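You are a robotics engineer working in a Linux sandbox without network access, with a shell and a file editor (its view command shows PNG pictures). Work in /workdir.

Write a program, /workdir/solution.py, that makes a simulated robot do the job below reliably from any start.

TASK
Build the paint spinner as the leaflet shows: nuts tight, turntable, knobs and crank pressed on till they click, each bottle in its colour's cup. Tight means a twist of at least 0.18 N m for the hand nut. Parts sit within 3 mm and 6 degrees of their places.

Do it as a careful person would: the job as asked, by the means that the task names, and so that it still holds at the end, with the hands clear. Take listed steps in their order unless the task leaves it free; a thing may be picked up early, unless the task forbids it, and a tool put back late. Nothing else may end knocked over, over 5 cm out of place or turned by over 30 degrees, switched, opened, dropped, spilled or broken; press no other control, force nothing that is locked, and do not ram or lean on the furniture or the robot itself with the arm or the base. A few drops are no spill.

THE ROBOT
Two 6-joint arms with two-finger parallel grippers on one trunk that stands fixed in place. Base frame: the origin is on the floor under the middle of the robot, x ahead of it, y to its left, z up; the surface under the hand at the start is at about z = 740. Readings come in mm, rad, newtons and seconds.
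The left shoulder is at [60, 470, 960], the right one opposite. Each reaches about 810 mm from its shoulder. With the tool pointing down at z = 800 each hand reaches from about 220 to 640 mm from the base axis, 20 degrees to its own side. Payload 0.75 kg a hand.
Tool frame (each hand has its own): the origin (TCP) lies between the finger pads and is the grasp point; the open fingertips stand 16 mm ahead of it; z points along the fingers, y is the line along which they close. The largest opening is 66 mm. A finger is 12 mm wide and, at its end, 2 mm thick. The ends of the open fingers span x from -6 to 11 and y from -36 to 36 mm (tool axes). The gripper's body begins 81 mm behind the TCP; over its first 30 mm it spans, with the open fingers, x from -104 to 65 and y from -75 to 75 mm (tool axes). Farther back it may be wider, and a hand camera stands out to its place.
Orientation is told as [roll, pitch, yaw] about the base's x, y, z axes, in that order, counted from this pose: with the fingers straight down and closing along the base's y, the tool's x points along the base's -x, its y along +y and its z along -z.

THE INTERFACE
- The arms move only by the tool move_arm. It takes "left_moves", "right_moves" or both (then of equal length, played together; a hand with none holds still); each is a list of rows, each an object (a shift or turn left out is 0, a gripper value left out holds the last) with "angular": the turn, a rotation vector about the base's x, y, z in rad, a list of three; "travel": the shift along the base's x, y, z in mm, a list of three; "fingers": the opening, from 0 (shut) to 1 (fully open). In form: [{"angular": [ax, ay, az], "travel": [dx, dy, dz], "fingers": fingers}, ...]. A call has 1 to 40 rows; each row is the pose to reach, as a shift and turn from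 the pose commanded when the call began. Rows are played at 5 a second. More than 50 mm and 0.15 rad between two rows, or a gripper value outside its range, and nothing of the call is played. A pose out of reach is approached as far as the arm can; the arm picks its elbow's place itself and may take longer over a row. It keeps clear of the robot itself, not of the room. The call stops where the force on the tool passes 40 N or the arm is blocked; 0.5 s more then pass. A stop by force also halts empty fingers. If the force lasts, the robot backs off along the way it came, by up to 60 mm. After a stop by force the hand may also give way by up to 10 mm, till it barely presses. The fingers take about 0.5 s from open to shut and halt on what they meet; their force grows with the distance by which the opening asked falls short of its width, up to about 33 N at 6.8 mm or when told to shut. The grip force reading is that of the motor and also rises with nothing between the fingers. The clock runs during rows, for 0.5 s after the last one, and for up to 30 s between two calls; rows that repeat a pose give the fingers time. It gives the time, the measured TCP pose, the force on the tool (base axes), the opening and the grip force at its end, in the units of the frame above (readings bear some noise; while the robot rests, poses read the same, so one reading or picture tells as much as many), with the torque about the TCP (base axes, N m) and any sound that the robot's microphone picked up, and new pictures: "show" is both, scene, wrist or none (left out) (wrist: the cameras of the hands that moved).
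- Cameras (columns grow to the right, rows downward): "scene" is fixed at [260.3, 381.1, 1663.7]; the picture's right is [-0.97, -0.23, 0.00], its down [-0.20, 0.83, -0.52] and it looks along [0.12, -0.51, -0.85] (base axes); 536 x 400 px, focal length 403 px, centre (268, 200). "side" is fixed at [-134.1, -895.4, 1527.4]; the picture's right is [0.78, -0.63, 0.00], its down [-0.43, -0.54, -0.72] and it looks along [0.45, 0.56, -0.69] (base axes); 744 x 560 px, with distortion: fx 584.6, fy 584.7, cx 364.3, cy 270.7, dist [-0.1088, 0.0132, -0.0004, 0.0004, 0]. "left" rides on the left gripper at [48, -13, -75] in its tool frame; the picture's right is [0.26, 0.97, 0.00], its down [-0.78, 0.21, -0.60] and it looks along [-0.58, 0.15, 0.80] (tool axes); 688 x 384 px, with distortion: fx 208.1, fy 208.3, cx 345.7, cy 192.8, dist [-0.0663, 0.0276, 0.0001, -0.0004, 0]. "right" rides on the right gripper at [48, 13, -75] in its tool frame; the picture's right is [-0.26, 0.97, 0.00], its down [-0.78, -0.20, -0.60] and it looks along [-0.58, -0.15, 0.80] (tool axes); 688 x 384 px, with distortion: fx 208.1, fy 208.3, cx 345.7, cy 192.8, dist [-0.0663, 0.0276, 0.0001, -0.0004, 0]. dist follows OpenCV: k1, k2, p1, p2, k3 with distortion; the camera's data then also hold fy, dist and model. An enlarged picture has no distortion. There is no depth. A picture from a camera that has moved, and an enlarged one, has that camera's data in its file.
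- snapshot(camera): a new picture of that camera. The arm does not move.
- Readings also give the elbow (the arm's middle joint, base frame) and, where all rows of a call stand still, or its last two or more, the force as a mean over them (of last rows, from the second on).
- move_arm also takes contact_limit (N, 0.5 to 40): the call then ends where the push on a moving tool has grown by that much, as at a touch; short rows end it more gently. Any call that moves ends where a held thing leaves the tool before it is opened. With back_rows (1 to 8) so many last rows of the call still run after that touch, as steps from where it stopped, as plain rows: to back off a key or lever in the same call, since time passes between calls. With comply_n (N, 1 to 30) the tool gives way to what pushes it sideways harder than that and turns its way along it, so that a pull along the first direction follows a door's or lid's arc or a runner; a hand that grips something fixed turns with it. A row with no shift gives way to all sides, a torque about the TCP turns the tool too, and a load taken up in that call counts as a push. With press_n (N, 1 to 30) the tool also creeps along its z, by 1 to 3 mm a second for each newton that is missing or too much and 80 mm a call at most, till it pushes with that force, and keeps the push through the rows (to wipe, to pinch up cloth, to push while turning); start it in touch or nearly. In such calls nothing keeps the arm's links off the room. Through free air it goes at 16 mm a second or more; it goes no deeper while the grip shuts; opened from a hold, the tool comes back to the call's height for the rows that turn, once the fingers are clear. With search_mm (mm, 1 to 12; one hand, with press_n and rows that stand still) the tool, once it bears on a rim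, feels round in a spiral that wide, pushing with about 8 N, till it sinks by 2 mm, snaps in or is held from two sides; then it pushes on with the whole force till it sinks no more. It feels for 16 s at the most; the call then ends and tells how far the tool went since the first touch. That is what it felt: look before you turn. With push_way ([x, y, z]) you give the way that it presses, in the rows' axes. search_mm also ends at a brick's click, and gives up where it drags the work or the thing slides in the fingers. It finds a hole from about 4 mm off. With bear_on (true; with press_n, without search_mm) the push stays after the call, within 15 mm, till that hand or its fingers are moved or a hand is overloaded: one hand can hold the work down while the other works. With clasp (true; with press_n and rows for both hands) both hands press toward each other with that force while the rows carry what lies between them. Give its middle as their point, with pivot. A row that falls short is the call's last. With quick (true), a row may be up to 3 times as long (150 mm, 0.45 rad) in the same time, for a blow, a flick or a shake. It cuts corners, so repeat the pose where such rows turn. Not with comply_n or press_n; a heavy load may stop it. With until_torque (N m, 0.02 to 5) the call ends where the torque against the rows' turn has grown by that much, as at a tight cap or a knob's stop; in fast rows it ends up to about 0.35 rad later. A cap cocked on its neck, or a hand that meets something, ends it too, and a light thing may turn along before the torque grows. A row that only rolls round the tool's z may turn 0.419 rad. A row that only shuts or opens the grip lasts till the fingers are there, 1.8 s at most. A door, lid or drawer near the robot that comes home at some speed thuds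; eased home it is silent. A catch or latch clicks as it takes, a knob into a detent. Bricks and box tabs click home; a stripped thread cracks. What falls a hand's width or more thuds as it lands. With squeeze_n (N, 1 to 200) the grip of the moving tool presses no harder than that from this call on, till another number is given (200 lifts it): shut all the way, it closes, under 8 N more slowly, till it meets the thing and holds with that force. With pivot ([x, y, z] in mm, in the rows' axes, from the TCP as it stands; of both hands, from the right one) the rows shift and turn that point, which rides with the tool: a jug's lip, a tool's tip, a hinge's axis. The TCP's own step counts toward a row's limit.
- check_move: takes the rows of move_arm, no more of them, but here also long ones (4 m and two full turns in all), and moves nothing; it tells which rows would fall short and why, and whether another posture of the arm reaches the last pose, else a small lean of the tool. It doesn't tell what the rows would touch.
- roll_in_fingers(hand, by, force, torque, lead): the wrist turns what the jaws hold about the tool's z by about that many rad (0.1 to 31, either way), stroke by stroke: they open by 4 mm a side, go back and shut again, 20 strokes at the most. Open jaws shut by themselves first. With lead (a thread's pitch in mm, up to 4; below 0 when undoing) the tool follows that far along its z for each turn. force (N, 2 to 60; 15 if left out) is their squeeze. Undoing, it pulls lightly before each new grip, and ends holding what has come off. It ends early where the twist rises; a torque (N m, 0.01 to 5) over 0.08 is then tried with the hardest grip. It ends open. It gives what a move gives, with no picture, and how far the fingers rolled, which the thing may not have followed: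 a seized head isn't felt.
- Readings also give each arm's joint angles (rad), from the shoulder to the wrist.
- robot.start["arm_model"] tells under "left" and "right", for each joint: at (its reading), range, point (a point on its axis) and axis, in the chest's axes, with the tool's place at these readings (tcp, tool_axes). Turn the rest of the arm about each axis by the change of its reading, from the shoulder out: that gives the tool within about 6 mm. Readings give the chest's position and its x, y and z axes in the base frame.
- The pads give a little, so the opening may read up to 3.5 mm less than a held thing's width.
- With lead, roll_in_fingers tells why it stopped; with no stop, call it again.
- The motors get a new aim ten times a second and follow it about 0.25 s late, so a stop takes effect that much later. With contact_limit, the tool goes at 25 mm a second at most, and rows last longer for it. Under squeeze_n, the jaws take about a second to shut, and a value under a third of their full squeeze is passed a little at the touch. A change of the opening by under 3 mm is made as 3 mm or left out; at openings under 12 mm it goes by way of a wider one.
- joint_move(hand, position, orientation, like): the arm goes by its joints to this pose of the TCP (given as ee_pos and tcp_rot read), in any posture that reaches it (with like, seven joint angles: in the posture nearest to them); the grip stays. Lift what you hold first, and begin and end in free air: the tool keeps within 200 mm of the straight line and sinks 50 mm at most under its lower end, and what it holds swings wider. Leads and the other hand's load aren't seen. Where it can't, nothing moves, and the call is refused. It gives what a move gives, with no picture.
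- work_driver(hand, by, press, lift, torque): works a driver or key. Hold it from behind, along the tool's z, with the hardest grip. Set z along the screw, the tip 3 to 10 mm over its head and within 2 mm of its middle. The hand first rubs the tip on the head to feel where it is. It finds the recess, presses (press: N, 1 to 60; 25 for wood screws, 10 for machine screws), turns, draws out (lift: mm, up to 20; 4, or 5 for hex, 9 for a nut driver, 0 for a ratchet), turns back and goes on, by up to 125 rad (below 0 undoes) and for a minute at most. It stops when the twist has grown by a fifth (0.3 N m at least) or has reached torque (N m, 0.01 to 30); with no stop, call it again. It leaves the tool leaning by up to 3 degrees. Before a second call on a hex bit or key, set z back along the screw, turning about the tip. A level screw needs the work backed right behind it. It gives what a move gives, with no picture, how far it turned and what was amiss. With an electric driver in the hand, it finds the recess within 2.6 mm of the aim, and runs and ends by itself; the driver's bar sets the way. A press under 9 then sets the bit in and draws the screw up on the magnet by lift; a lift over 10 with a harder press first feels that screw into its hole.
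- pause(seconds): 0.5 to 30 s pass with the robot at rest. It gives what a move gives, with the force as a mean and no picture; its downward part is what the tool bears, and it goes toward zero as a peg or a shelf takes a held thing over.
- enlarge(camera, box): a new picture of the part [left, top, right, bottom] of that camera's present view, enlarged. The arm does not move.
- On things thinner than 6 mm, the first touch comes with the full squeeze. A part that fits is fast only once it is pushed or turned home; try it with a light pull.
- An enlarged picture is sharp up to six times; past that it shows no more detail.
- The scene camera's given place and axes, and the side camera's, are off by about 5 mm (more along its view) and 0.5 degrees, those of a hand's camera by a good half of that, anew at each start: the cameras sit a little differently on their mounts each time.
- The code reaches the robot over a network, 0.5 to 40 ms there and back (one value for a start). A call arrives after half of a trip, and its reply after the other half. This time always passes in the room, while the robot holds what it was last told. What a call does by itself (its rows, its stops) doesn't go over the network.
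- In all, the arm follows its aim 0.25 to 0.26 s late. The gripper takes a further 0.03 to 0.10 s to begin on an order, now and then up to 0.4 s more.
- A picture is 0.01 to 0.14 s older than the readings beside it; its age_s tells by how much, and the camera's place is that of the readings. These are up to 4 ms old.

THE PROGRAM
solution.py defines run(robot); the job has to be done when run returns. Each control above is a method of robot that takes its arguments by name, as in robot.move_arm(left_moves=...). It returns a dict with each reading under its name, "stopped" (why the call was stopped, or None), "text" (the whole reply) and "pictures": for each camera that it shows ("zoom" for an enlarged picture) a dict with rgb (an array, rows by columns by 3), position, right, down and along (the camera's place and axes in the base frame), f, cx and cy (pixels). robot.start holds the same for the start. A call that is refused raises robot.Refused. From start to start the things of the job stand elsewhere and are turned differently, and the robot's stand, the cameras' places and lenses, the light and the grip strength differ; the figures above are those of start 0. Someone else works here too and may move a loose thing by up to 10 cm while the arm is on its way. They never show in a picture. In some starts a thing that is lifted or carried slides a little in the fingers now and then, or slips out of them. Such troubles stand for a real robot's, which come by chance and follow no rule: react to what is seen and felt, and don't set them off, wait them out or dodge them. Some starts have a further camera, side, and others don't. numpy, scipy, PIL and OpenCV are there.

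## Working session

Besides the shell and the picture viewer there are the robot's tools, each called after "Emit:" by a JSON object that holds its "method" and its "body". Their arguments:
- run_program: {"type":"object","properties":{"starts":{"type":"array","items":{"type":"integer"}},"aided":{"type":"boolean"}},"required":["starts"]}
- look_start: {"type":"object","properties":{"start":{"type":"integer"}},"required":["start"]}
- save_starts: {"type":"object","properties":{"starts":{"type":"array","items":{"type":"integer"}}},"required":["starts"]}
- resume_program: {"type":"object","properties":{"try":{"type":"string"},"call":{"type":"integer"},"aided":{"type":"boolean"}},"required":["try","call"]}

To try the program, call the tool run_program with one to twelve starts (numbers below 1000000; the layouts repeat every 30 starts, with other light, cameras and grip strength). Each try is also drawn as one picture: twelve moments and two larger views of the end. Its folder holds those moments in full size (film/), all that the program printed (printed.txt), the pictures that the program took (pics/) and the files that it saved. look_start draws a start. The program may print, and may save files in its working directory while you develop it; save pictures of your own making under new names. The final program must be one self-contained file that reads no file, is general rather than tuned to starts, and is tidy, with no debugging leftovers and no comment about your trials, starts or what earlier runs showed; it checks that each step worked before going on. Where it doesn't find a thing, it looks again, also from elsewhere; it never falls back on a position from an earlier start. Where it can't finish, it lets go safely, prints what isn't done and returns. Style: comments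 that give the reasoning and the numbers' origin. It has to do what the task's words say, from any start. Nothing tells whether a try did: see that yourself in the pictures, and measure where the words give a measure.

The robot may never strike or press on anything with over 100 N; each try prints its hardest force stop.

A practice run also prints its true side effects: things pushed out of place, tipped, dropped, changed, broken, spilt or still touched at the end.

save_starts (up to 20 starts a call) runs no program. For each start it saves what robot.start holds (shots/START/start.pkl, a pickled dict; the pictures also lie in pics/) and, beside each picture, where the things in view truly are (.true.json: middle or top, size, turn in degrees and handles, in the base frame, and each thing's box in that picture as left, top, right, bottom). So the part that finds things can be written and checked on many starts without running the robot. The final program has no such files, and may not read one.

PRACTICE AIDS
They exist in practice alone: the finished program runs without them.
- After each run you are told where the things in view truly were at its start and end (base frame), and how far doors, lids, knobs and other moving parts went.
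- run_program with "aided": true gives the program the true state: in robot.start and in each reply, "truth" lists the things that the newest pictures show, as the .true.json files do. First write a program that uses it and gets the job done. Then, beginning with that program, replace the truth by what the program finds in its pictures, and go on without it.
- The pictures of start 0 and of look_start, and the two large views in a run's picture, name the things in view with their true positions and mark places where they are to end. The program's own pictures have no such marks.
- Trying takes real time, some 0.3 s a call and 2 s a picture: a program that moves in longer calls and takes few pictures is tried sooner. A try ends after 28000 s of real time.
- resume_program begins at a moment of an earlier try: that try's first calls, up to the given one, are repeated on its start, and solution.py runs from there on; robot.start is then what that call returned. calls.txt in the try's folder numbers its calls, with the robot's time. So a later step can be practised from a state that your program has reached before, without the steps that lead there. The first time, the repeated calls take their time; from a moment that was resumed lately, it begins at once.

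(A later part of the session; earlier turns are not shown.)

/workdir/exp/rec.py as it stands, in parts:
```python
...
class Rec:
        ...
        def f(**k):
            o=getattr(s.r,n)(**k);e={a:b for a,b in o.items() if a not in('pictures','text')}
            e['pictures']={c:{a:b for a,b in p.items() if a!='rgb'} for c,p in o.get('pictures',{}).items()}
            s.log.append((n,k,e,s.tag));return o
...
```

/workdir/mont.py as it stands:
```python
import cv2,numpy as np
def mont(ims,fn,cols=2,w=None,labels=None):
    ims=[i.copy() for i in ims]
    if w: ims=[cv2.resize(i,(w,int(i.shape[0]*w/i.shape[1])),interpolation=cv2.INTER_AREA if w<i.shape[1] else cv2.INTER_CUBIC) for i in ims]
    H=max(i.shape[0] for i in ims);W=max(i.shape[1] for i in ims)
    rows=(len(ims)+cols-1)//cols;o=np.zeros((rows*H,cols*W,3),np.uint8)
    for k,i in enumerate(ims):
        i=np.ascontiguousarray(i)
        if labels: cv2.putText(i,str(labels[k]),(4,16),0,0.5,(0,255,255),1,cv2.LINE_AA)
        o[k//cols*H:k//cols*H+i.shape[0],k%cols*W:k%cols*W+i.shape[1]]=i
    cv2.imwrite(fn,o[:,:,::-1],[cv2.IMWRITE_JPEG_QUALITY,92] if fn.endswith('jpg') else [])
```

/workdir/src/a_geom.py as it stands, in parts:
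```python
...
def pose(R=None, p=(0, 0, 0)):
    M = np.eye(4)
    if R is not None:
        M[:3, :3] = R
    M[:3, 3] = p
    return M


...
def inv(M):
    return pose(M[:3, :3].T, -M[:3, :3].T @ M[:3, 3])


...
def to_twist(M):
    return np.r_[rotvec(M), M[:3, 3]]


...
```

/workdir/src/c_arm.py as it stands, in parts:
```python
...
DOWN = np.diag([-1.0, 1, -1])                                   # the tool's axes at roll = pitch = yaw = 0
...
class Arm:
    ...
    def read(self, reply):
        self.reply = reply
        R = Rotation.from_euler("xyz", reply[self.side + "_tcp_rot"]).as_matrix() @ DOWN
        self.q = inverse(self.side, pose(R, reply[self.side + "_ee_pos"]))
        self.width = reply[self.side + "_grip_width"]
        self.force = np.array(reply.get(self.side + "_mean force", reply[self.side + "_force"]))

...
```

Emit:
{"method": "run_program", "body": {"starts": [0,3,7,9,11,13,18,20,21,23,27,28], "aided": true}}

```text
start 0: the program ran to its end; ended at 343 s after 220 calls; force stops 0; side effects: none; picture: runs/009_start0/film.png
truly, at the start (base frame, mm): spinner base middle [434.0, -289.0, 771.0], turned -26.0 degrees; crank gear middle [482.0, -549.0, 776.0], turned -98.0 degrees; double gear middle [364.0, -532.0, 762.0], turned -98.0 degrees; spindle gear middle [406.0, -94.0, 778.0], turned -11.0 degrees; spacer middle [370.0, -68.0, 763.0], turned -98.0 degrees; spacer middle [285.0, -424.0, 749.0], turned 7.0 degrees; gear bridge middle [359.0, -701.0, 762.0], turned -8.0 degrees; splash guard middle [585.0, 84.0, 768.0], turned -172.0 degrees; paper dish middle [345.0, 169.0, 753.0], turned -98.0 degrees; squeeze bottle middle [566.0, -670.0, 752.0], turned -104.0 degrees; squeeze bottle middle [596.0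, -595.0, 778.0], turned -102.0 degrees; squeeze bottle middle [306.0, -622.0, 783.0], turned 49.0 degrees; hand nut middle [400.0, 73.0, 753.0], turned -21.0 degrees; hand nut middle [269.0, -500.0, 753.0], turned -142.0 degrees; crank middle [245.0, -593.0, 756.0], turned 94.0 degrees; crank grip middle [351.0, -754.0, 748.0], turned 49.0 degrees
truly, at the end (base frame, mm): spinner base middle [434.0, -289.0, 771.0], turned -26.0 degrees; crank gear middle [482.0, -549.0, 776.0], turned -98.0 degrees; double gear middle [364.0, -532.0, 762.0], turned -98.0 degrees; spindle gear middle [406.0, -94.0, 778.0], turned -11.0 degrees; spacer middle [370.0, -68.0, 763.0], turned -98.0 degrees; spacer middle [285.0, -424.0, 749.0], turned 7.0 degrees; gear bridge middle [359.0, -701.0, 762.0], turned -8.0 degrees; splash guard middle [585.0, 84.0, 768.0], turned -172.0 degrees; paper dish middle [345.0, 169.0, 753.0], turned -98.0 degrees; squeeze bottle middle [566.0, -670.0, 752.0], turned -104.0 degrees; squeeze bottle middle [596.0, -595.0, 778.0], turned -102.0 degrees; squeeze bottle middle [306.0, -622.0, 783.0], turned 49.0 degrees; hand nut middle [400.0, 73.0, 753.0], turned -21.0 degrees; hand nut middle [269.0, -500.0, 753.0], turned -142.0 degrees; crank middle [245.0, -593.0, 756.0], turned 94.0 degrees; crank grip middle [351.0, -754.0, 748.0], turned 49.0 degrees

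start 3: the program ran to its end; ended at 343 s after 228 calls; force stops 0; side effects: none; picture: runs/009_start3/film.png
truly, at the start (base frame, mm): spinner base middle [557.0, -210.0, 771.0], turned 6.0 degrees; crank gear middle [664.0, -399.0, 776.0], turned -84.0 degrees; double gear middle [545.0, -411.0, 762.0], turned -84.0 degrees; spindle gear middle [554.0, 21.0, 778.0], turned -175.0 degrees; spacer middle [342.0, 2.0, 757.0], turned 10.0 degrees; spacer middle [469.0, -397.0, 763.0], turned 22.0 degrees; gear bridge middle [583.0, -576.0, 762.0], turned 6.0 degrees; splash guard middle [663.0, 215.0, 768.0], turned 102.0 degrees; paper dish middle [396.0, 249.0, 753.0], turned 81.0 degrees; squeeze bottle middle [758.0, -368.0, 778.0], turned 113.0 degrees; squeeze bottle middle [648.0, -514.0, 783.0], turned 146.0 degrees; squeeze bottle middle [562.0, -498.0, 783.0], turned 62.0 degrees; hand nut middle [558.0, 146.0, 753.0], turned -2.0 degrees; hand nut middle [494.0, -535.0, 753.0], turned 105.0 degrees; crank middle [409.0, -508.0, 756.0], turned -169.0 degrees; crank grip middle [466.0, -496.0, 754.0], turned 114.0 degrees
truly, at the end (base frame, mm): spinner base middle [557.0, -210.0, 771.0], turned 6.0 degrees; crank gear middle [664.0, -399.0, 776.0], turned -84.0 degrees; double gear middle [545.0, -411.0, 762.0], turned -84.0 degrees; spindle gear middle [554.0, 21.0, 778.0], turned -175.0 degrees; spacer middle [342.0, 2.0, 757.0], turned 10.0 degrees; spacer middle [469.0, -397.0, 763.0], turned 22.0 degrees; gear bridge middle [583.0, -576.0, 762.0], turned 6.0 degrees; splash guard middle [663.0, 215.0, 768.0], turned 102.0 degrees; paper dish middle [396.0, 249.0, 753.0], turned 81.0 degrees; squeeze bottle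 middle [758.0, -368.0, 778.0], turned 113.0 degrees; squeeze bottle middle [648.0, -514.0, 783.0], turned 146.0 degrees; squeeze bottle middle [562.0, -498.0, 783.0], turned 62.0 degrees; hand nut middle [558.0, 146.0, 753.0], turned -2.0 degrees; hand nut middle [494.0, -535.0, 753.0], turned 105.0 degrees; crank middle [409.0, -508.0, 756.0], turned -169.0 degrees; crank grip middle [466.0, -496.0, 754.0], turned 114.0 degrees

start 7: the program ran to its end; ended at 349 s after 228 calls; force stops 0; side effects: none; picture: runs/009_start7/film.png
truly, at the start (base frame, mm): spinner base middle [480.0, -189.0, 771.0], turned -84.0 degrees; crank gear middle [578.0, -422.0, 776.0], turned -86.0 degrees; double gear middle [458.0, -431.0, 762.0], turned -86.0 degrees; spindle gear middle [462.0, 26.0, 778.0], turned -148.0 degrees; spacer middle [300.0, 10.0, 763.0], turned -168.0 degrees; spacer middle [375.0, -346.0, 757.0], turned 162.0 degrees; gear bridge middle [487.0, -632.0, 760.0], turned 177.0 degrees; splash guard middle [605.0, 195.0, 767.0], turned -96.0 degrees; paper dish middle [318.0, 270.0, 752.0], turned 61.0 degrees; squeeze bottle middle [673.0, -387.0, 778.0], turned 78.0 degrees; squeeze bottle middle [672.0, -334.0, 778.0], turned -136.0 degrees; squeeze bottle middle [543.0, -502.0, 783.0], turned 156.0 degrees; hand nut middle [286.0, 59.0, 753.0], turned -120.0 degrees; hand nut middle [314.0, -506.0, 753.0], turned -70.0 degrees; crank middle [367.0, -513.0, 756.0], turned 4.0 degrees; crank grip middle [361.0, -425.0, 754.0], turned -4.0 degrees
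truly, at the end (base frame, mm): spinner base middle [480.0, -189.0, 771.0], turned -84.0 degrees; crank gear middle [578.0, -422.0, 776.0], turned -86.0 degrees; double gear middle [458.0, -431.0, 762.0], turned -86.0 degrees; spindle gear middle [462.0, 26.0, 778.0], turned -148.0 degrees; spacer middle [300.0, 10.0, 763.0], turned -168.0 degrees; spacer middle [375.0, -346.0, 757.0], turned 162.0 degrees; gear bridge middle [487.0, -632.0, 760.0], turned 177.0 degrees; splash guard middle [605.0, 195.0, 767.0], turned -96.0 degrees; paper dish middle [318.0, 270.0, 752.0], turned 61.0 degrees; squeeze bottle middle [673.0, -387.0, 778.0], turned 78.0 degrees; squeeze bottle middle [672.0, -334.0, 778.0], turned -136.0 degrees; squeeze bottle middle [543.0, -502.0, 783.0], turned 156.0 degrees; hand nut middle [286.0, 59.0, 753.0], turned -120.0 degrees; hand nut middle [314.0, -506.0, 753.0], turned -70.0 degrees; crank middle [367.0, -513.0, 756.0], turned 4.0 degrees; crank grip middle [361.0, -425.0, 754.0], turned -4.0 degrees

start 9: the program ran to its end; ended at 342 s after 222 calls; force stops 0; side effects: none; picture: runs/009_start9/film.png
truly, at the start (base frame, mm): spinner base middle [473.0, -230.0, 771.0], turned -96.0 degrees; crank gear middle [526.0, -482.0, 776.0], turned -96.0 degrees; double gear middle [407.0, -469.0, 762.0], turned -96.0 degrees; spindle gear middle [358.0, -1.0, 778.0], turned 39.0 degrees; spacer middle [290.0, 12.0, 749.0], turned -90.0 degrees; spacer middle [337.0, -372.0, 757.0], turned 159.0 degrees; gear bridge middle [409.0, -638.0, 762.0], turned -6.0 degrees; splash guard middle [642.0, 147.0, 768.0], turned -104.0 degrees; paper dish middle [374.0, 232.0, 753.0], turned -58.0 degrees; squeeze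 bottle middle [676.0, -587.0, 778.0], turned 99.0 degrees; squeeze bottle middle [610.0, -392.0, 778.0], turned -115.0 degrees; squeeze bottle middle [302.0, -571.0, 783.0], turned 24.0 degrees; hand nut middle [313.0, 127.0, 750.0], turned 151.0 degrees; hand nut middle [280.0, -469.0, 753.0], turned 103.0 degrees; crank middle [251.0, -545.0, 756.0], turned -95.0 degrees; crank grip middle [392.0, -543.0, 754.0], turned -123.0 degrees
truly, at the end (base frame, mm): spinner base middle [473.0, -230.0, 771.0], turned -96.0 degrees; crank gear middle [526.0, -482.0, 776.0], turned -96.0 degrees; double gear middle [407.0, -469.0, 762.0], turned -96.0 degrees; spindle gear middle [358.0, -1.0, 778.0], turned 39.0 degrees; spacer middle [290.0, 12.0, 749.0], turned -90.0 degrees; spacer middle [337.0, -372.0, 757.0], turned 159.0 degrees; gear bridge middle [409.0, -638.0, 762.0], turned -6.0 degrees; splash guard middle [642.0, 147.0, 768.0], turned -104.0 degrees; paper dish middle [374.0, 232.0, 753.0], turned -58.0 degrees; squeeze bottle middle [676.0, -587.0, 778.0], turned 99.0 degrees; squeeze bottle middle [610.0, -392.0, 778.0], turned -115.0 degrees; squeeze bottle middle [302.0, -571.0, 783.0], turned 24.0 degrees; hand nut middle [313.0, 127.0, 750.0], turned 151.0 degrees; hand nut middle [280.0, -469.0, 753.0], turned 103.0 degrees; crank middle [251.0, -545.0, 756.0], turned -95.0 degrees; crank grip middle [392.0, -543.0, 754.0], turned -123.0 degrees

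start 11: the program ran to its end; ended at 312 s after 206 calls; force stops 0; side effects: none; picture: runs/009_start11/film.png
truly, at the start (base frame, mm): spinner base middle [400.0, -311.0, 771.0], turned 172.0 degrees; crank gear middle [426.0, -584.0, 776.0], turned -104.0 degrees; double gear middle [310.0, -555.0, 762.0], turned -104.0 degrees; spindle gear middle [291.0, -184.0, 756.0], turned -15.0 degrees; spacer middle [461.0, -146.0, 763.0], turned -6.0 degrees; spacer middle [240.0, -478.0, 763.0], turned -150.0 degrees; gear bridge middle [288.0, -722.0, 762.0], turned -14.0 degrees; splash guard middle [651.0, 21.0, 767.0], turned -110.0 degrees; paper dish middle [362.0, 123.0, 753.0], turned 32.0 degrees; squeeze bottle middle [521.0, -707.0, 778.0], turned -149.0 degrees; squeeze bottle middle [430.0, -685.0, 783.0], turned 3.0 degrees; squeeze bottle middle [330.0, -668.0, 783.0], turned -179.0 degrees; hand nut middle [290.0, -44.0, 753.0], turned 66.0 degrees; hand nut middle [201.0, -537.0, 753.0], turned 76.0 degrees; crank middle [193.0, -636.0, 756.0], turned -18.0 degrees; crank grip middle [258.0, -639.0, 760.0], turned 76.0 degrees
truly, at the end (base frame, mm): spinner base middle [400.0, -311.0, 771.0], turned 172.0 degrees; crank gear middle [426.0, -584.0, 776.0], turned -104.0 degrees; double gear middle [310.0, -555.0, 762.0], turned -104.0 degrees; spindle gear middle [291.0, -184.0, 756.0], turned -15.0 degrees; spacer middle [461.0, -146.0, 763.0], turned -6.0 degrees; spacer middle [240.0, -478.0, 763.0], turned -150.0 degrees; gear bridge middle [288.0, -722.0, 762.0], turned -14.0 degrees; splash guard middle [651.0, 21.0, 767.0], turned -110.0 degrees; paper dish middle [362.0, 123.0, 753.0], turned 32.0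 degrees; squeeze bottle middle [521.0, -707.0, 778.0], turned -149.0 degrees; squeeze bottle middle [430.0, -685.0, 783.0], turned 3.0 degrees; squeeze bottle middle [330.0, -668.0, 783.0], turned -179.0 degrees; hand nut middle [290.0, -44.0, 753.0], turned 66.0 degrees; hand nut middle [201.0, -537.0, 753.0], turned 76.0 degrees; crank middle [193.0, -636.0, 756.0], turned -18.0 degrees; crank grip middle [258.0, -639.0, 760.0], turned 76.0 degrees

start 13: the program ran to its end; ended at 345 s after 224 calls; force stops 1, the hardest at 48 N; side effects: none; picture: runs/009_start13/film.png
truly, at the start (base frame, mm): spinner base middle [486.0, -80.0, 771.0], turned -78.0 degrees; crank gear middle [613.0, -307.0, 776.0], turned -81.0 degrees; double gear middle [494.0, -326.0, 762.0], turned -81.0 degrees; spindle gear middle [446.0, 121.0, 778.0], turned -7.0 degrees; spacer middle [303.0, 79.0, 763.0], turned 13.0 degrees; spacer middle [423.0, -346.0, 763.0], turned 79.0 degrees; gear bridge middle [541.0, -489.0, 762.0], turned 9.0 degrees; splash guard middle [559.0, 317.0, 768.0], turned 43.0 degrees; paper dish middle [280.0, 336.0, 753.0], turned 58.0 degrees; squeeze bottle middle [724.0, -375.0, 752.0], turned -80.0 degrees; squeeze bottle middle [770.0, -440.0, 778.0], turned -145.0 degrees; squeeze bottle middle [539.0, -417.0, 783.0], turned -81.0 degrees; hand nut middle [413.0, 354.0, 753.0], turned -76.0 degrees; hand nut middle [378.0, -368.0, 753.0], turned 2.0 degrees; crank middle [381.0, -414.0, 756.0], turned 21.0 degrees; crank grip middle [476.0, -439.0, 754.0], turned 167.0 degrees
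truly, at the end (base frame, mm): spinner base middle [486.0, -80.0, 771.0], turned -78.0 degrees; crank gear middle [613.0, -307.0, 776.0], turned -81.0 degrees; double gear middle [494.0, -326.0, 762.0], turned -81.0 degrees; spindle gear middle [446.0, 121.0, 778.0], turned -7.0 degrees; spacer middle [303.0, 79.0, 763.0], turned 13.0 degrees; spacer middle [423.0, -346.0, 763.0], turned 79.0 degrees; gear bridge middle [541.0, -489.0, 762.0], turned 9.0 degrees; splash guard middle [559.0, 317.0, 768.0], turned 43.0 degrees; paper dish middle [280.0, 336.0, 753.0], turned 58.0 degrees; squeeze bottle middle [724.0, -375.0, 752.0], turned -80.0 degrees; squeeze bottle middle [770.0, -440.0, 778.0], turned -145.0 degrees; squeeze bottle middle [539.0, -417.0, 783.0], turned -81.0 degrees; hand nut middle [413.0, 354.0, 753.0], turned -76.0 degrees; hand nut middle [378.0, -368.0, 753.0], turned 2.0 degrees; crank middle [381.0, -414.0, 756.0], turned 21.0 degrees; crank grip middle [476.0, -439.0, 754.0], turned 167.0 degrees

start 18: the program ran to its end; ended at 348 s after 226 calls; force stops 0; side effects: none; picture: runs/009_start18/film.png
truly, at the start (base frame, mm): spinner base middle [526.0, -137.0, 771.0], turned 5.0 degrees; crank gear middle [654.0, -388.0, 776.0], turned -81.0 degrees; double gear middle [535.0, -406.0, 762.0], turned -81.0 degrees; spindle gear middle [497.0, 46.0, 778.0], turned 58.0 degrees; spacer middle [365.0, 18.0, 763.0], turned -63.0 degrees; spacer middle [534.0, -285.0, 757.0], turned -124.0 degrees; gear bridge middle [580.0, -569.0, 762.0], turned 9.0 degrees; splash guard middle [584.0, 224.0, 768.0], turned 96.0 degrees; paper dish middle [386.0, 213.0, 753.0], turned -90.0 degrees; squeeze bottle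 middle [769.0, -380.0, 778.0], turned -78.0 degrees; squeeze bottle middle [778.0, -446.0, 778.0], turned 21.0 degrees; squeeze bottle middle [534.0, -513.0, 783.0], turned -154.0 degrees; hand nut middle [318.0, 68.0, 753.0], turned 24.0 degrees; hand nut middle [393.0, -429.0, 753.0], turned 18.0 degrees; crank middle [396.0, -513.0, 756.0], turned 133.0 degrees; crank grip middle [485.0, -505.0, 754.0], turned 125.0 degrees
truly, at the end (base frame, mm): spinner base middle [526.0, -137.0, 771.0], turned 5.0 degrees; crank gear middle [654.0, -388.0, 776.0], turned -81.0 degrees; double gear middle [535.0, -406.0, 762.0], turned -81.0 degrees; spindle gear middle [497.0, 46.0, 778.0], turned 58.0 degrees; spacer middle [365.0, 18.0, 763.0], turned -63.0 degrees; spacer middle [534.0, -285.0, 757.0], turned -124.0 degrees; gear bridge middle [580.0, -569.0, 762.0], turned 9.0 degrees; splash guard middle [584.0, 224.0, 768.0], turned 96.0 degrees; paper dish middle [386.0, 213.0, 753.0], turned -90.0 degrees; squeeze bottle middle [769.0, -380.0, 778.0], turned -78.0 degrees; squeeze bottle middle [778.0, -446.0, 778.0], turned 21.0 degrees; squeeze bottle middle [534.0, -513.0, 783.0], turned -154.0 degrees; hand nut middle [318.0, 68.0, 753.0], turned 24.0 degrees; hand nut middle [393.0, -429.0, 753.0], turned 18.0 degrees; crank middle [396.0, -513.0, 756.0], turned 133.0 degrees; crank grip middle [485.0, -505.0, 754.0], turned 125.0 degrees

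start 20: the program ran to its end; ended at 319 s after 218 calls; force stops 1, the hardest at 40 N; side effects: none; picture: runs/009_start20/film.png
truly, at the start (base frame, mm): spinner base middle [528.0, -96.0, 771.0], turned -77.0 degrees; crank gear middle [654.0, -314.0, 776.0], turned -78.0 degrees; double gear middle [537.0, -339.0, 762.0], turned -78.0 degrees; spindle gear middle [443.0, 117.0, 778.0], turned -78.0 degrees; spacer middle [385.0, 100.0, 763.0], turned -78.0 degrees; spacer middle [444.0, -262.0, 757.0], turned -90.0 degrees; gear bridge middle [590.0, -499.0, 762.0], turned 12.0 degrees; splash guard middle [557.0, 295.0, 768.0], turned 61.0 degrees; paper dish middle [308.0, 338.0, 752.0], turned 174.0 degrees; squeeze bottle middle [771.0, -395.0, 752.0], turned -84.0 degrees; squeeze bottle middle [733.0, -245.0, 778.0], turned -154.0 degrees; squeeze bottle middle [675.0, -538.0, 778.0], turned 30.0 degrees; hand nut middle [424.0, 175.0, 753.0], turned 74.0 degrees; hand nut middle [462.0, -414.0, 753.0], turned -159.0 degrees; crank middle [609.0, -422.0, 756.0], turned 42.0 degrees; crank grip middle [481.0, -473.0, 754.0], turned -54.0 degrees
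truly, at the end (base frame, mm): spinner base middle [528.0, -96.0, 771.0], turned -77.0 degrees; crank gear middle [654.0, -314.0, 776.0], turned -78.0 degrees; double gear middle [537.0, -339.0, 762.0], turned -78.0 degrees; spindle gear middle [443.0, 117.0, 778.0], turned -78.0 degrees; spacer middle [385.0, 100.0, 763.0], turned -78.0 degrees; spacer middle [444.0, -262.0, 757.0], turned -90.0 degrees; gear bridge middle [590.0, -499.0, 762.0], turned 12.0 degrees; splash guard middle [557.0, 295.0, 768.0], turned 61.0 degrees; paper dish middle [308.0, 338.0, 752.0], turned 174.0 degrees; squeeze bottle middle [771.0, -395.0, 752.0], turned -84.0 degrees; squeeze bottle middle [733.0, -245.0, 778.0], turned -154.0 degrees; squeeze bottle middle [675.0, -538.0, 778.0], turned 30.0 degrees; hand nut middle [424.0, 175.0, 753.0], turned 74.0 degrees; hand nut middle [462.0, -414.0, 753.0], turned -159.0 degrees; crank middle [609.0, -422.0, 756.0], turned 42.0 degrees; crank grip middle [481.0, -473.0, 754.0], turned -54.0 degrees

start 21: the program ran to its end; ended at 362 s after 228 calls; force stops 1, the hardest at 40 N; side effects: none; picture: runs/009_start21/film.png
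truly, at the start (base frame, mm): spinner base middle [482.0, -125.0, 771.0], turned -79.0 degrees; crank gear middle [586.0, -357.0, 776.0], turned -81.0 degrees; double gear middle [447.0, -411.0, 762.0], turned -166.0 degrees; spindle gear middle [280.0, 53.0, 778.0], turned 82.0 degrees; spacer middle [400.0, 70.0, 763.0], turned 166.0 degrees; spacer middle [370.0, -242.0, 757.0], turned 83.0 degrees; gear bridge middle [599.0, -578.0, 754.0], turned -168.0 degrees; splash guard middle [499.0, 247.0, 768.0], turned -83.0 degrees; paper dish middle [335.0, 239.0, 753.0], turned -83.0 degrees; squeeze bottle middle [633.0, -469.0, 783.0], turned -1.0 degrees; squeeze bottle middle [572.0, -458.0, 783.0], turned -81.0 degrees; squeeze bottle middle [376.0, -523.0, 783.0], turned 75.0 degrees; hand nut middle [255.0, 228.0, 753.0], turned -167.0 degrees; hand nut middle [361.0, -403.0, 753.0], turned 99.0 degrees; crank middle [361.0, -460.0, 756.0], turned 66.0 degrees; crank grip middle [397.0, -655.0, 748.0], turned -103.0 degrees
truly, at the end (base frame, mm): spinner base middle [482.0, -125.0, 771.0], turned -79.0 degrees; crank gear middle [586.0, -357.0, 776.0], turned -81.0 degrees; double gear middle [447.0, -411.0, 762.0], turned -166.0 degrees; spindle gear middle [280.0, 53.0, 778.0], turned 82.0 degrees; spacer middle [400.0, 70.0, 763.0], turned 166.0 degrees; spacer middle [370.0, -242.0, 757.0], turned 83.0 degrees; gear bridge middle [599.0, -578.0, 754.0], turned -168.0 degrees; splash guard middle [499.0, 247.0, 768.0], turned -83.0 degrees; paper dish middle [335.0, 239.0, 753.0], turned -83.0 degrees; squeeze bottle middle [633.0, -469.0, 783.0], turned -1.0 degrees; squeeze bottle middle [572.0, -458.0, 783.0], turned -81.0 degrees; squeeze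 bottle middle [376.0, -523.0, 783.0], turned 75.0 degrees; hand nut middle [255.0, 228.0, 753.0], turned -167.0 degrees; hand nut middle [361.0, -403.0, 753.0], turned 99.0 degrees; crank middle [361.0, -460.0, 756.0], turned 66.0 degrees; crank grip middle [397.0, -655.0, 748.0], turned -103.0 degrees

start 23: the program ran to its end; ended at 349 s after 224 calls; force stops 1, the hardest at 50 N; side effects: none; picture: runs/009_start23/film.png
truly, at the start (base frame, mm): spinner base middle [567.0, -95.0, 771.0], turned -20.0 degrees; crank gear middle [710.0, -351.0, 776.0], turned -173.0 degrees; double gear middle [541.0, -342.0, 762.0], turned -86.0 degrees; spindle gear middle [466.0, 109.0, 778.0], turned 158.0 degrees; spacer middle [406.0, 98.0, 763.0], turned 97.0 degrees; spacer middle [455.0, -286.0, 763.0], turned -88.0 degrees; gear bridge middle [605.0, -506.0, 762.0], turned -3.0 degrees; splash guard middle [636.0, 298.0, 768.0], turned 175.0 degrees; paper dish middle [484.0, 337.0, 753.0], turned 2.0 degrees; squeeze bottle middle [801.0, -378.0, 778.0], turned -177.0 degrees; squeeze bottle middle [637.0, -432.0, 783.0], turned -86.0 degrees; squeeze bottle middle [588.0, -435.0, 783.0], turned -36.0 degrees; hand nut middle [340.0, 202.0, 747.0], turned -14.0 degrees; hand nut middle [432.0, -360.0, 753.0], turned 94.0 degrees; crank middle [440.0, -409.0, 756.0], turned -157.0 degrees; crank grip middle [411.0, -489.0, 754.0], turned -84.0 degrees
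truly, at the end (base frame, mm): spinner base middle [567.0, -95.0, 771.0], turned -20.0 degrees; crank gear middle [710.0, -351.0, 776.0], turned -173.0 degrees; double gear middle [541.0, -342.0, 762.0], turned -86.0 degrees; spindle gear middle [466.0, 109.0, 778.0], turned 158.0 degrees; spacer middle [406.0, 98.0, 763.0], turned 97.0 degrees; spacer middle [455.0, -286.0, 763.0], turned -88.0 degrees; gear bridge middle [605.0, -506.0, 762.0], turned -3.0 degrees; splash guard middle [636.0, 298.0, 768.0], turned 175.0 degrees; paper dish middle [484.0, 337.0, 753.0], turned 2.0 degrees; squeeze bottle middle [801.0, -378.0, 778.0], turned -177.0 degrees; squeeze bottle middle [637.0, -432.0, 783.0], turned -86.0 degrees; squeeze bottle middle [588.0, -435.0, 783.0], turned -36.0 degrees; hand nut middle [340.0, 202.0, 747.0], turned -14.0 degrees; hand nut middle [432.0, -360.0, 753.0], turned 94.0 degrees; crank middle [440.0, -409.0, 756.0], turned -157.0 degrees; crank grip middle [411.0, -489.0, 754.0], turned -84.0 degrees
skip right 230 0.1

start 27: the program ran to its end; ended at 359 s after 230 calls; force stops 1, the hardest at 52 N; side effects: none; picture: runs/009_start27/film.png
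truly, at the start (base frame, mm): spinner base middle [440.0, -107.0, 771.0], turned 95.0 degrees; crank gear middle [562.0, -333.0, 776.0], turned -84.0 degrees; double gear middle [443.0, -346.0, 762.0], turned -84.0 degrees; spindle gear middle [277.0, 97.0, 778.0], turned 133.0 degrees; spacer middle [435.0, 62.0, 753.0], turned -127.0 degrees; spacer middle [349.0, -316.0, 763.0], turned -84.0 degrees; gear bridge middle [481.0, -511.0, 762.0], turned 6.0 degrees; splash guard middle [495.0, 290.0, 768.0], turned -147.0 degrees; paper dish middle [277.0, 344.0, 752.0], turned 125.0 degrees; squeeze bottle middle [717.0, -357.0, 778.0], turned -80.0 degrees; squeeze bottle middle [610.0, -408.0, 783.0], turned 37.0 degrees; squeeze bottle middle [410.0, -449.0, 783.0], turned 30.0 degrees; hand nut middle [373.0, 123.0, 753.0], turned 176.0 degrees; hand nut middle [304.0, -356.0, 753.0], turned 13.0 degrees; crank middle [334.0, -475.0, 756.0], turned 22.0 degrees; crank grip middle [526.0, -561.0, 748.0], turned 14.0 degrees
truly, at the end (base frame, mm): spinner base middle [440.0, -107.0, 771.0], turned 95.0 degrees; crank gear middle [562.0, -333.0, 776.0], turned -84.0 degrees; double gear middle [443.0, -346.0, 762.0], turned -84.0 degrees; spindle gear middle [277.0, 97.0, 778.0], turned 133.0 degrees; spacer middle [435.0, 62.0, 753.0], turned -127.0 degrees; spacer middle [349.0, -316.0, 763.0], turned -84.0 degrees; gear bridge middle [481.0, -511.0, 762.0], turned 6.0 degrees; splash guard middle [495.0, 290.0, 768.0], turned -147.0 degrees; paper dish middle [277.0, 344.0, 752.0], turned 125.0 degrees; squeeze bottle middle [717.0, -357.0, 778.0], turned -80.0 degrees; squeeze bottle middle [610.0, -408.0, 783.0], turned 37.0 degrees; squeeze bottle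 middle [410.0, -449.0, 783.0], turned 30.0 degrees; hand nut middle [373.0, 123.0, 753.0], turned 176.0 degrees; hand nut middle [304.0, -356.0, 753.0], turned 13.0 degrees; crank middle [334.0, -475.0, 756.0], turned 22.0 degrees; crank grip middle [526.0, -561.0, 748.0], turned 14.0 degrees

start 28: the program ran to its end; ended at 331 s after 218 calls; force stops 0; side effects: none; picture: runs/009_start28/film.png
truly, at the start (base frame, mm): spinner base middle [486.0, -234.0, 771.0], turned -12.0 degrees; crank gear middle [585.0, -469.0, 776.0], turned -90.0 degrees; double gear middle [465.0, -468.0, 762.0], turned -90.0 degrees; spindle gear middle [512.0, -40.0, 778.0], turned 142.0 degrees; spacer middle [406.0, -72.0, 749.0], turned 8.0 degrees; spacer middle [375.0, -428.0, 763.0], turned -90.0 degrees; gear bridge middle [467.0, -630.0, 762.0], turned 0.0 degrees; splash guard middle [572.0, 101.0, 768.0], turned -151.0 degrees; paper dish middle [349.0, 210.0, 753.0], turned -40.0 degrees; squeeze bottle middle [711.0, -555.0, 778.0], turned -87.0 degrees; squeeze bottle middle [766.0, -474.0, 778.0], turned 163.0 degrees; squeeze bottle middle [494.0, -565.0, 783.0], turned -90.0 degrees; hand nut middle [340.0, 72.0, 753.0], turned 95.0 degrees; hand nut middle [355.0, -477.0, 753.0], turned 90.0 degrees; crank middle [338.0, -558.0, 756.0], turned -171.0 degrees; crank grip middle [449.0, -578.0, 754.0], turned -169.0 degrees
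truly, at the end (base frame, mm): spinner base middle [486.0, -234.0, 771.0], turned -12.0 degrees; crank gear middle [585.0, -469.0, 776.0], turned -90.0 degrees; double gear middle [465.0, -468.0, 762.0], turned -90.0 degrees; spindle gear middle [512.0, -40.0, 778.0], turned 142.0 degrees; spacer middle [406.0, -72.0, 749.0], turned 8.0 degrees; spacer middle [375.0, -428.0, 763.0], turned -90.0 degrees; gear bridge middle [467.0, -630.0, 762.0], turned 0.0 degrees; splash guard middle [572.0, 101.0, 768.0], turned -151.0 degrees; paper dish middle [349.0, 210.0, 753.0], turned -40.0 degrees; squeeze bottle middle [711.0, -555.0, 778.0], turned -87.0 degrees; squeeze bottle middle [766.0, -474.0, 778.0], turned 163.0 degrees; squeeze bottle middle [494.0, -565.0, 783.0], turned -90.0 degrees; hand nut middle [340.0, 72.0, 753.0], turned 95.0 degrees; hand nut middle [355.0, -477.0, 753.0], turned 90.0 degrees; crank middle [338.0, -558.0, 756.0], turned -171.0 degrees; crank grip middle [449.0, -578.0, 754.0], turned -169.0 degrees
```

```bash
cd /workdir && python3 - <<'E'
import pickle,numpy as np
for s in(13,20,21,23,27):
    L=pickle.load(open(f'runs/009_start{s}/log.pkl','rb'))
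    for i,(n,k,o,tag) in enumerate(L):
        if o.get('stopped'):
            h='left' if 'left_moves' in k else 'right'
            print(s,i+1,o['t'],L[i-1][3],L[i+1][3],len(k[h+'_moves']),o['stopped'][:110],L[i-1][2][h+'_ee_pos'],o[h+'_ee_pos'],o[h+'_joint angles'],o[h+'_force'],'other',o['right_ee_pos'],o['right_elbow'])
E
ls runs/009_start0/pics | head -12 | tr '\n' ' '; du -sh runs/009_start0
```

```text
000_left.json 000_left.png 000_right.json 000_right.png 000_scene.json 000_scene.png 000_side.json 000_side.png 004_zoom.json 004_zoom.png 006_zoom.json 006_zoom.png 42M	runs/009_start0Traceback (most recent call last):
  File "<stdin>", line 7, in <module>
KeyError: 'right_ee_pos'
```

```bash
cd /workdir && python3 - <<'E'
import pickle,numpy as np
for s in(13,20,21,23,27):
    L=pickle.load(open(f'runs/009_start{s}/log.pkl','rb'))
    for i,(n,k,o,tag) in enumerate(L):
        if o.get('stopped'):
            h='left' if 'left_moves' in k else 'right'
            pr=[l for l in L[:i] if h+'_ee_pos' in l[2]][-1][2]
            print(s,i+1,h,o['t'],L[i-1][3],L[i+1][3],len(k[h+'_moves']),o['stopped'][:150],pr[h+'_ee_pos'],pr[h+'_joint angles'],'->',o[h+'_ee_pos'],o[h+'_joint angles'],o[h+'_force'],'other',o['right_ee_pos'])
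print([ (l[0],list(l[2].keys())) for l in L[2:4]])
print([l for l in L if l[0]=='snapshot'][0][2].keys())
E
```

```text
13 26 right 44.0 survey survey 7 stopped in row 4 (right hand): the force on the tool passed its limit at 48 N (the readings are from after the stop); the commanded pose is now the me [368.5, -757.0, 1021.0] [-0.749, 0.178, 0.0, 1.473, -0.002, 1.438, 0.0] -> [410.8, -795.5, 1026.1] [-0.75, 0.351, 0.0, 1.208, 0.005, 1.485, 0.096] [-0.7, 0.4, 7.6] other [410.8, -795.5, 1026.1]
20 26 right 44.3 survey survey 7 stopped in row 5 (right hand): the force on the tool passed its limit at 40 N (the readings are from after the stop); the commanded pose is now the me [367.6, -757.5, 1017.7] [-0.75, 0.18, 0.0, 1.48, -0.002, 1.431, 0.0] -> [420.1, -804.6, 1020.9] [-0.749, 0.372, 0.0, 1.196, 0.0, 1.44, 0.017] [1.7, 0.0, 7.6] other [420.1, -804.6, 1020.9]
21 26 right 44.6 survey survey 7 stopped in row 6 (right hand): the force on the tool passed its limit at 40 N (the readings are from after the stop); the commanded pose is now the me [367.8, -757.3, 1019.4] [-0.75, 0.18, 0.0, 1.478, -0.002, 1.435, -0.002] -> [439.8, -822.5, 1021.8] [-0.749, 0.45, 0.0, 1.073, 0.002, 1.447, 0.024] [0.8, -0.3, 7.4] other [439.8, -822.5, 1021.8]
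23 24 right 45.7 survey survey 8 stopped in row 5 (right hand): the force on the tool passed its limit at 50 N (the readings are from after the stop); the commanded pose is now the me [369.1, -754.5, 1015.8] [-0.744, 0.182, 0.0, 1.487, 0.0, 1.428, 0.005] -> [408.4, -789.1, 1020.0] [-0.742, 0.353, 0.0, 1.225, 0.002, 1.501, 0.117] [-0.3, 1.9, 8.0] other [408.4, -789.1, 1020.0]
27 26 right 44.0 survey survey 7 stopped in row 4 (right hand): the force on the tool passed its limit at 52 N (the readings are from after the stop); the commanded pose is now the me [367.7, -756.8, 1021.0] [-0.75, 0.178, 0.0, 1.473, 0.0, 1.442, 0.002] -> [402.2, -787.3, 1027.3] [-0.75, 0.314, 0.0, 1.258, 0.005, 1.484, 0.108] [0.1, 1.1, 8.2] other [402.2, -787.3, 1027.3]
[('enlarge', ['stopped', '1.81 times; it has an f, cx and cy of its own', 'truth', 'pictures']), ('move_arm', ['stopped', 't', 'left_ee_pos', 'left_tcp_rot', 'left_force', 'left_mean force', 'left_moment', 'left_grip_width', 'left_finger_force', 'left_joint angles', 'left_elbow', 'right_ee_pos', 'right_tcp_rot', 'right_force', 'right_mean force', 'right_moment', 'right_grip_width', 'right_finger_force', 'right_joint angles', 'right_elbow', "right joints allow a turn about the tool's z of", 'chest position', 'chest axes', 'truth', 'pictures'])]
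dict_keys(['stopped', 'taken', 'truth', 'pictures'])
```

```bash
cd /workdir && cat > ds.py <<'E'
import sys;sys.path.insert(0,'/workdir')
import pickle,glob,json,cv2,numpy as np
from mont import mont
STARTS=(0,3,7,9,11,13,18,20,21,23,27,28)
def shots(run):
    """list of dicts: tag, side, picture(with rgb), width, call"""
    L=pickle.load(open(f'/workdir/runs/{run}/log.pkl','rb'));out=[];last=None
    for i,(n,k,o,tag) in enumerate(L):
        if 'right_ee_pos' in o: last=o
        for c,p in o.get('pictures',{}).items():
            fn=f'/workdir/runs/{run}/pics/{i+1:03d}_{c}.png'
            out.append(dict(tag=tag,side=k.get('camera'),p=p,fn=fn,last=last,call=i+1))
    return out
def load(e): return {**e['p'],'rgb':cv2.imread(e['fn'])[:,:,::-1].copy()}
E
python3 - <<'E'
import sys;sys.path.insert(0,'/workdir')
from ds import *
exec(open('src/a_geom.py').read());exec(open('src/c_arm.py').read())
np.set_printoptions(precision=4,suppress=True,linewidth=200)
L=pickle.load(open('runs/009_start13/log.pkl','rb'));print(L[25][2]['stopped']);print(L[3][2].get("right joints allow a turn about the tool's z of"))
for s in(0,3,7):
  S=shots(f'009_start{s}')
  for h in('right','left'):
    M=[]
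    for e in S:
        if e['side']==h:
            p=e['p'];o=e['last'];T=pose(Rotation.from_euler('xyz',o[h+'_tcp_rot']).as_matrix()@DOWN,o[h+'_ee_pos'])
            M.append(to_twist(inv(T)@pose(np.array([p['right'],p['down'],p['along']]).T,p['position'])))
    print(s,h,np.mean(M,0),np.std(M,0))
S=shots('009_start13');print([e['tag'] for e in S][:30])
W=[e for e in S if e['tag'] in('wide',)]
mont([load(e)['rgb'] for e in W[:2]+W[-2:]]+[cv2.imread('runs/009_start13/pics/000_%s.png'%c)[:,:,::-1] for c in('scene','side')],'v/a.jpg',2,688)
E
```

```text
stopped in row 4 (right hand): the force on the tool passed its limit at 48 N (the readings are from after the stop); the commanded pose is now the measured one
[4.363, -1.745]
0 right [ -0.4488  -0.5826   1.7591  47.2989  13.1847 -72.9654] [0.0007 0.0008 0.0006 0.1395 0.1538 0.178 ]
0 left [ -0.5443  -0.4184   1.2643  48.1263 -13.0747 -75.4029] [0.0007 0.0007 0.0006 0.1301 0.145  0.1294]
3 right [ -0.4483  -0.5822   1.7598  47.3386  13.1666 -72.9856] [0.0008 0.001  0.0006 0.1735 0.1247 0.1558]
3 left [ -0.5433  -0.4184   1.2645  48.0224 -13.0942 -75.3284] [0.0007 0.0008 0.0006 0.1496 0.1722 0.1723]
7 right [ -0.4477  -0.5818   1.7593  47.2737  13.2417 -73.0045] [0.0008 0.0008 0.0006 0.1318 0.1457 0.1383]
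7 left [ -0.5432  -0.4179   1.2639  48.0766 -13.1446 -75.4149] [0.0009 0.0009 0.0007 0.1529 0.1759 0.1311]
['cal', 'cal', 'cal', 'cal', 'cal', 'cal', 'cal', 'cal', 'cal', 'cal', 'survey', 'survey', 'survey', 'wide', 'survey', 'survey', 'survey', 'wide', 'survey', 'survey', 'fingers', 'tips', 'fingers', 'tips', 'fingers', 'tips', 'fingers', 'tips', 'survey', 'wide'][ WARN:0@0.388] global loadsave.cpp:275 findDecoder imread_('/workdir/runs/009_start13/pics/028_right.png'): can't open/read file: check file path/integrity
Traceback (most recent call last):
  File "<stdin>", line 17, in <module>
  File "/workdir/ds.py", line 14, in load
    def load(e): return {**e['p'],'rgb':cv2.imread(e['fn'])[:,:,::-1].copy()}
                                        ~~~~~~~~~~~~~~~~~~~^^^^^^^^^^
TypeError: 'NoneType' object is not subscriptable
```

View /workdir/v/a.jpg

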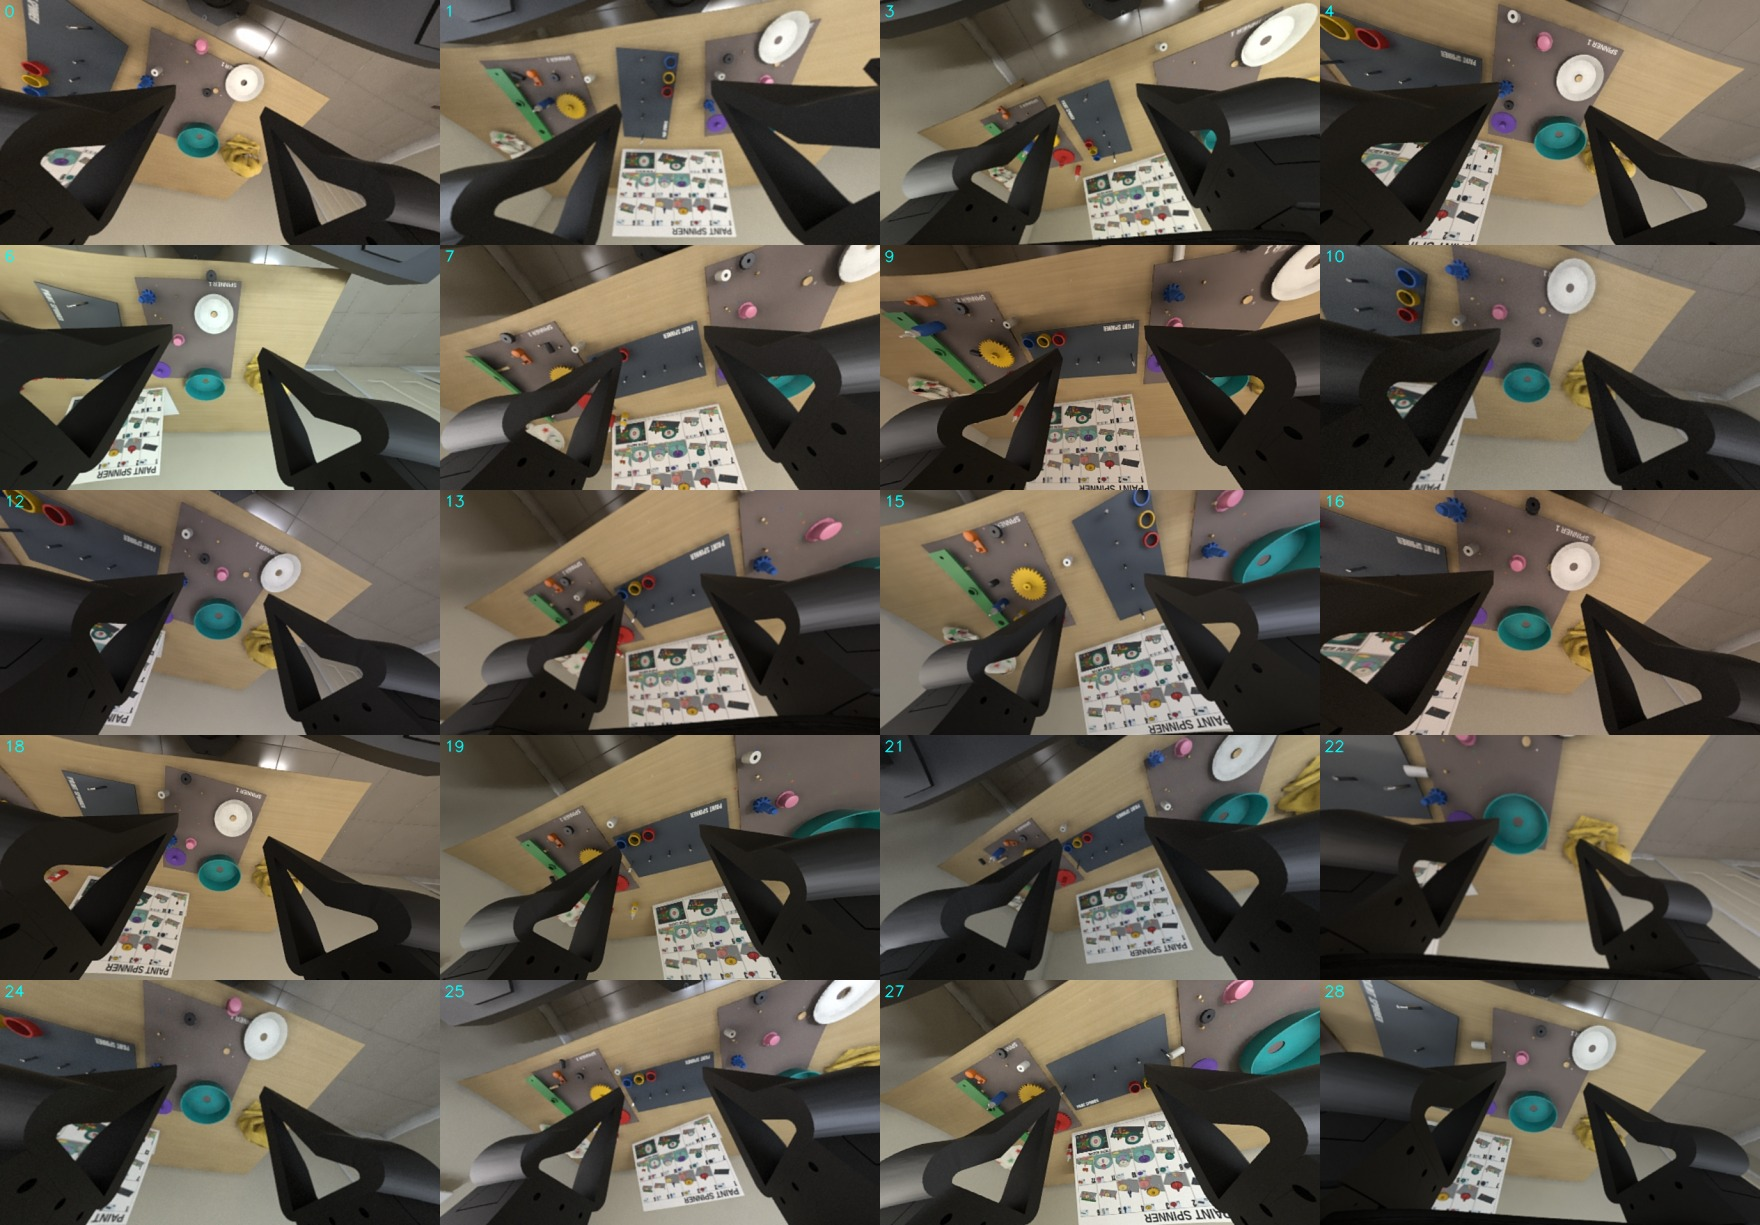

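```bash
cd /workdir && ls runs/009_start13/pics | grep png | tr '\n' ' ' | cut -c1-900; ls runs/009_start13/pics | grep -c png; python3 - <<'E'
import sys;sys.path.insert(0,'/workdir')
from ds import *
S=shots('009_start13');print(len(S),[(e['call'],e['tag']) for e in S][:22])
E
tail -3 runs/009_start13/calls.txt
```

```text
000_left.png 000_right.png 000_scene.png 000_side.png 004_zoom.png 006_zoom.png 009_zoom.png 011_zoom.png 014_zoom.png 016_zoom.png 019_zoom.png 021_zoom.png 024_zoom.png 026_zoom.png 029_zoom.png 031_zoom.png 033_zoom.png 034_right.png 037_zoom.png 039_zoom.png 041_zoom.png 042_right.png 045_zoom.png 047_zoom.png 049_right.png 050_zoom.png 052_right.png 053_zoom.png 055_right.png 056_zoom.png 059_right.png 060_zoom.png 062_zoom.png 063_right.png 065_zoom.png 068_zoom.png 070_zoom.png 071_right.png 074_zoom.png 076_zoom.png 078_zoom.png 079_right.png 082_zoom.png 084_zoom.png 087_zoom.png 089_zoom.png 092_zoom.png 094_zoom.png 097_zoom.png 099_zoom.png 102_zoom.png 104_zoom.png 107_zoom.png 109_zoom.png 112_zoom.png 114_zoom.png 117_zoom.png 119_zoom.png 122_zoom.png 124_zoom.png 127_zoom.png 129_zoom.png 131_zoom.png 134_zoom.png 136_zoom.png 138_zoom.png 141_zoom.png 143_zoom.png 146_z
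123
119 [(3, 'cal'), (5, 'cal'), (7, 'cal'), (9, 'cal'), (11, 'cal'), (13, 'cal'), (15, 'cal'), (17, 'cal'), (19, 'cal'), (21, 'cal'), (23, 'survey'), (25, 'survey'), (27, 'survey'), (28, 'wide'), (30, 'survey'), (32, 'survey'), (34, 'survey'), (35, 'wide'), (37, 'survey'), (39, 'survey'), (41, 'fingers'), (42, 'tips')]
222 340.5 s move_arm
223 340.6 s enlarge
224 345.5 s move_arm
```

```bash
cd /workdir && python3 - <<'E'
s=open('ds.py').read()
s=s.replace("out=[];last=None","out=[];last=None\n    files=sorted(f for f in glob.glob(f'/workdir/runs/{run}/pics/*.png') if '/000_' not in f);files.sort(key=lambda f:int(f.split('/')[-1].split('_')[0]))")
s=s.replace("fn=f'/workdir/runs/{run}/pics/{i+1:03d}_{c}.png'","fn=files[len(out)]")
open('ds.py','w').write(s)
E
python3 - <<'E'
import sys;sys.path.insert(0,'/workdir')
from ds import *
S=shots('009_start13')
W=[e for e in S if e['tag'] in('wide',)]
mont([load(e)['rgb'] for e in W[:2]+W[-2:]]+[cv2.imread('runs/009_start13/pics/000_%s.png'%c)[:,:,::-1] for c in('scene','side')],'v/a.jpg',3,600)
E
```

```text
(no output)
```

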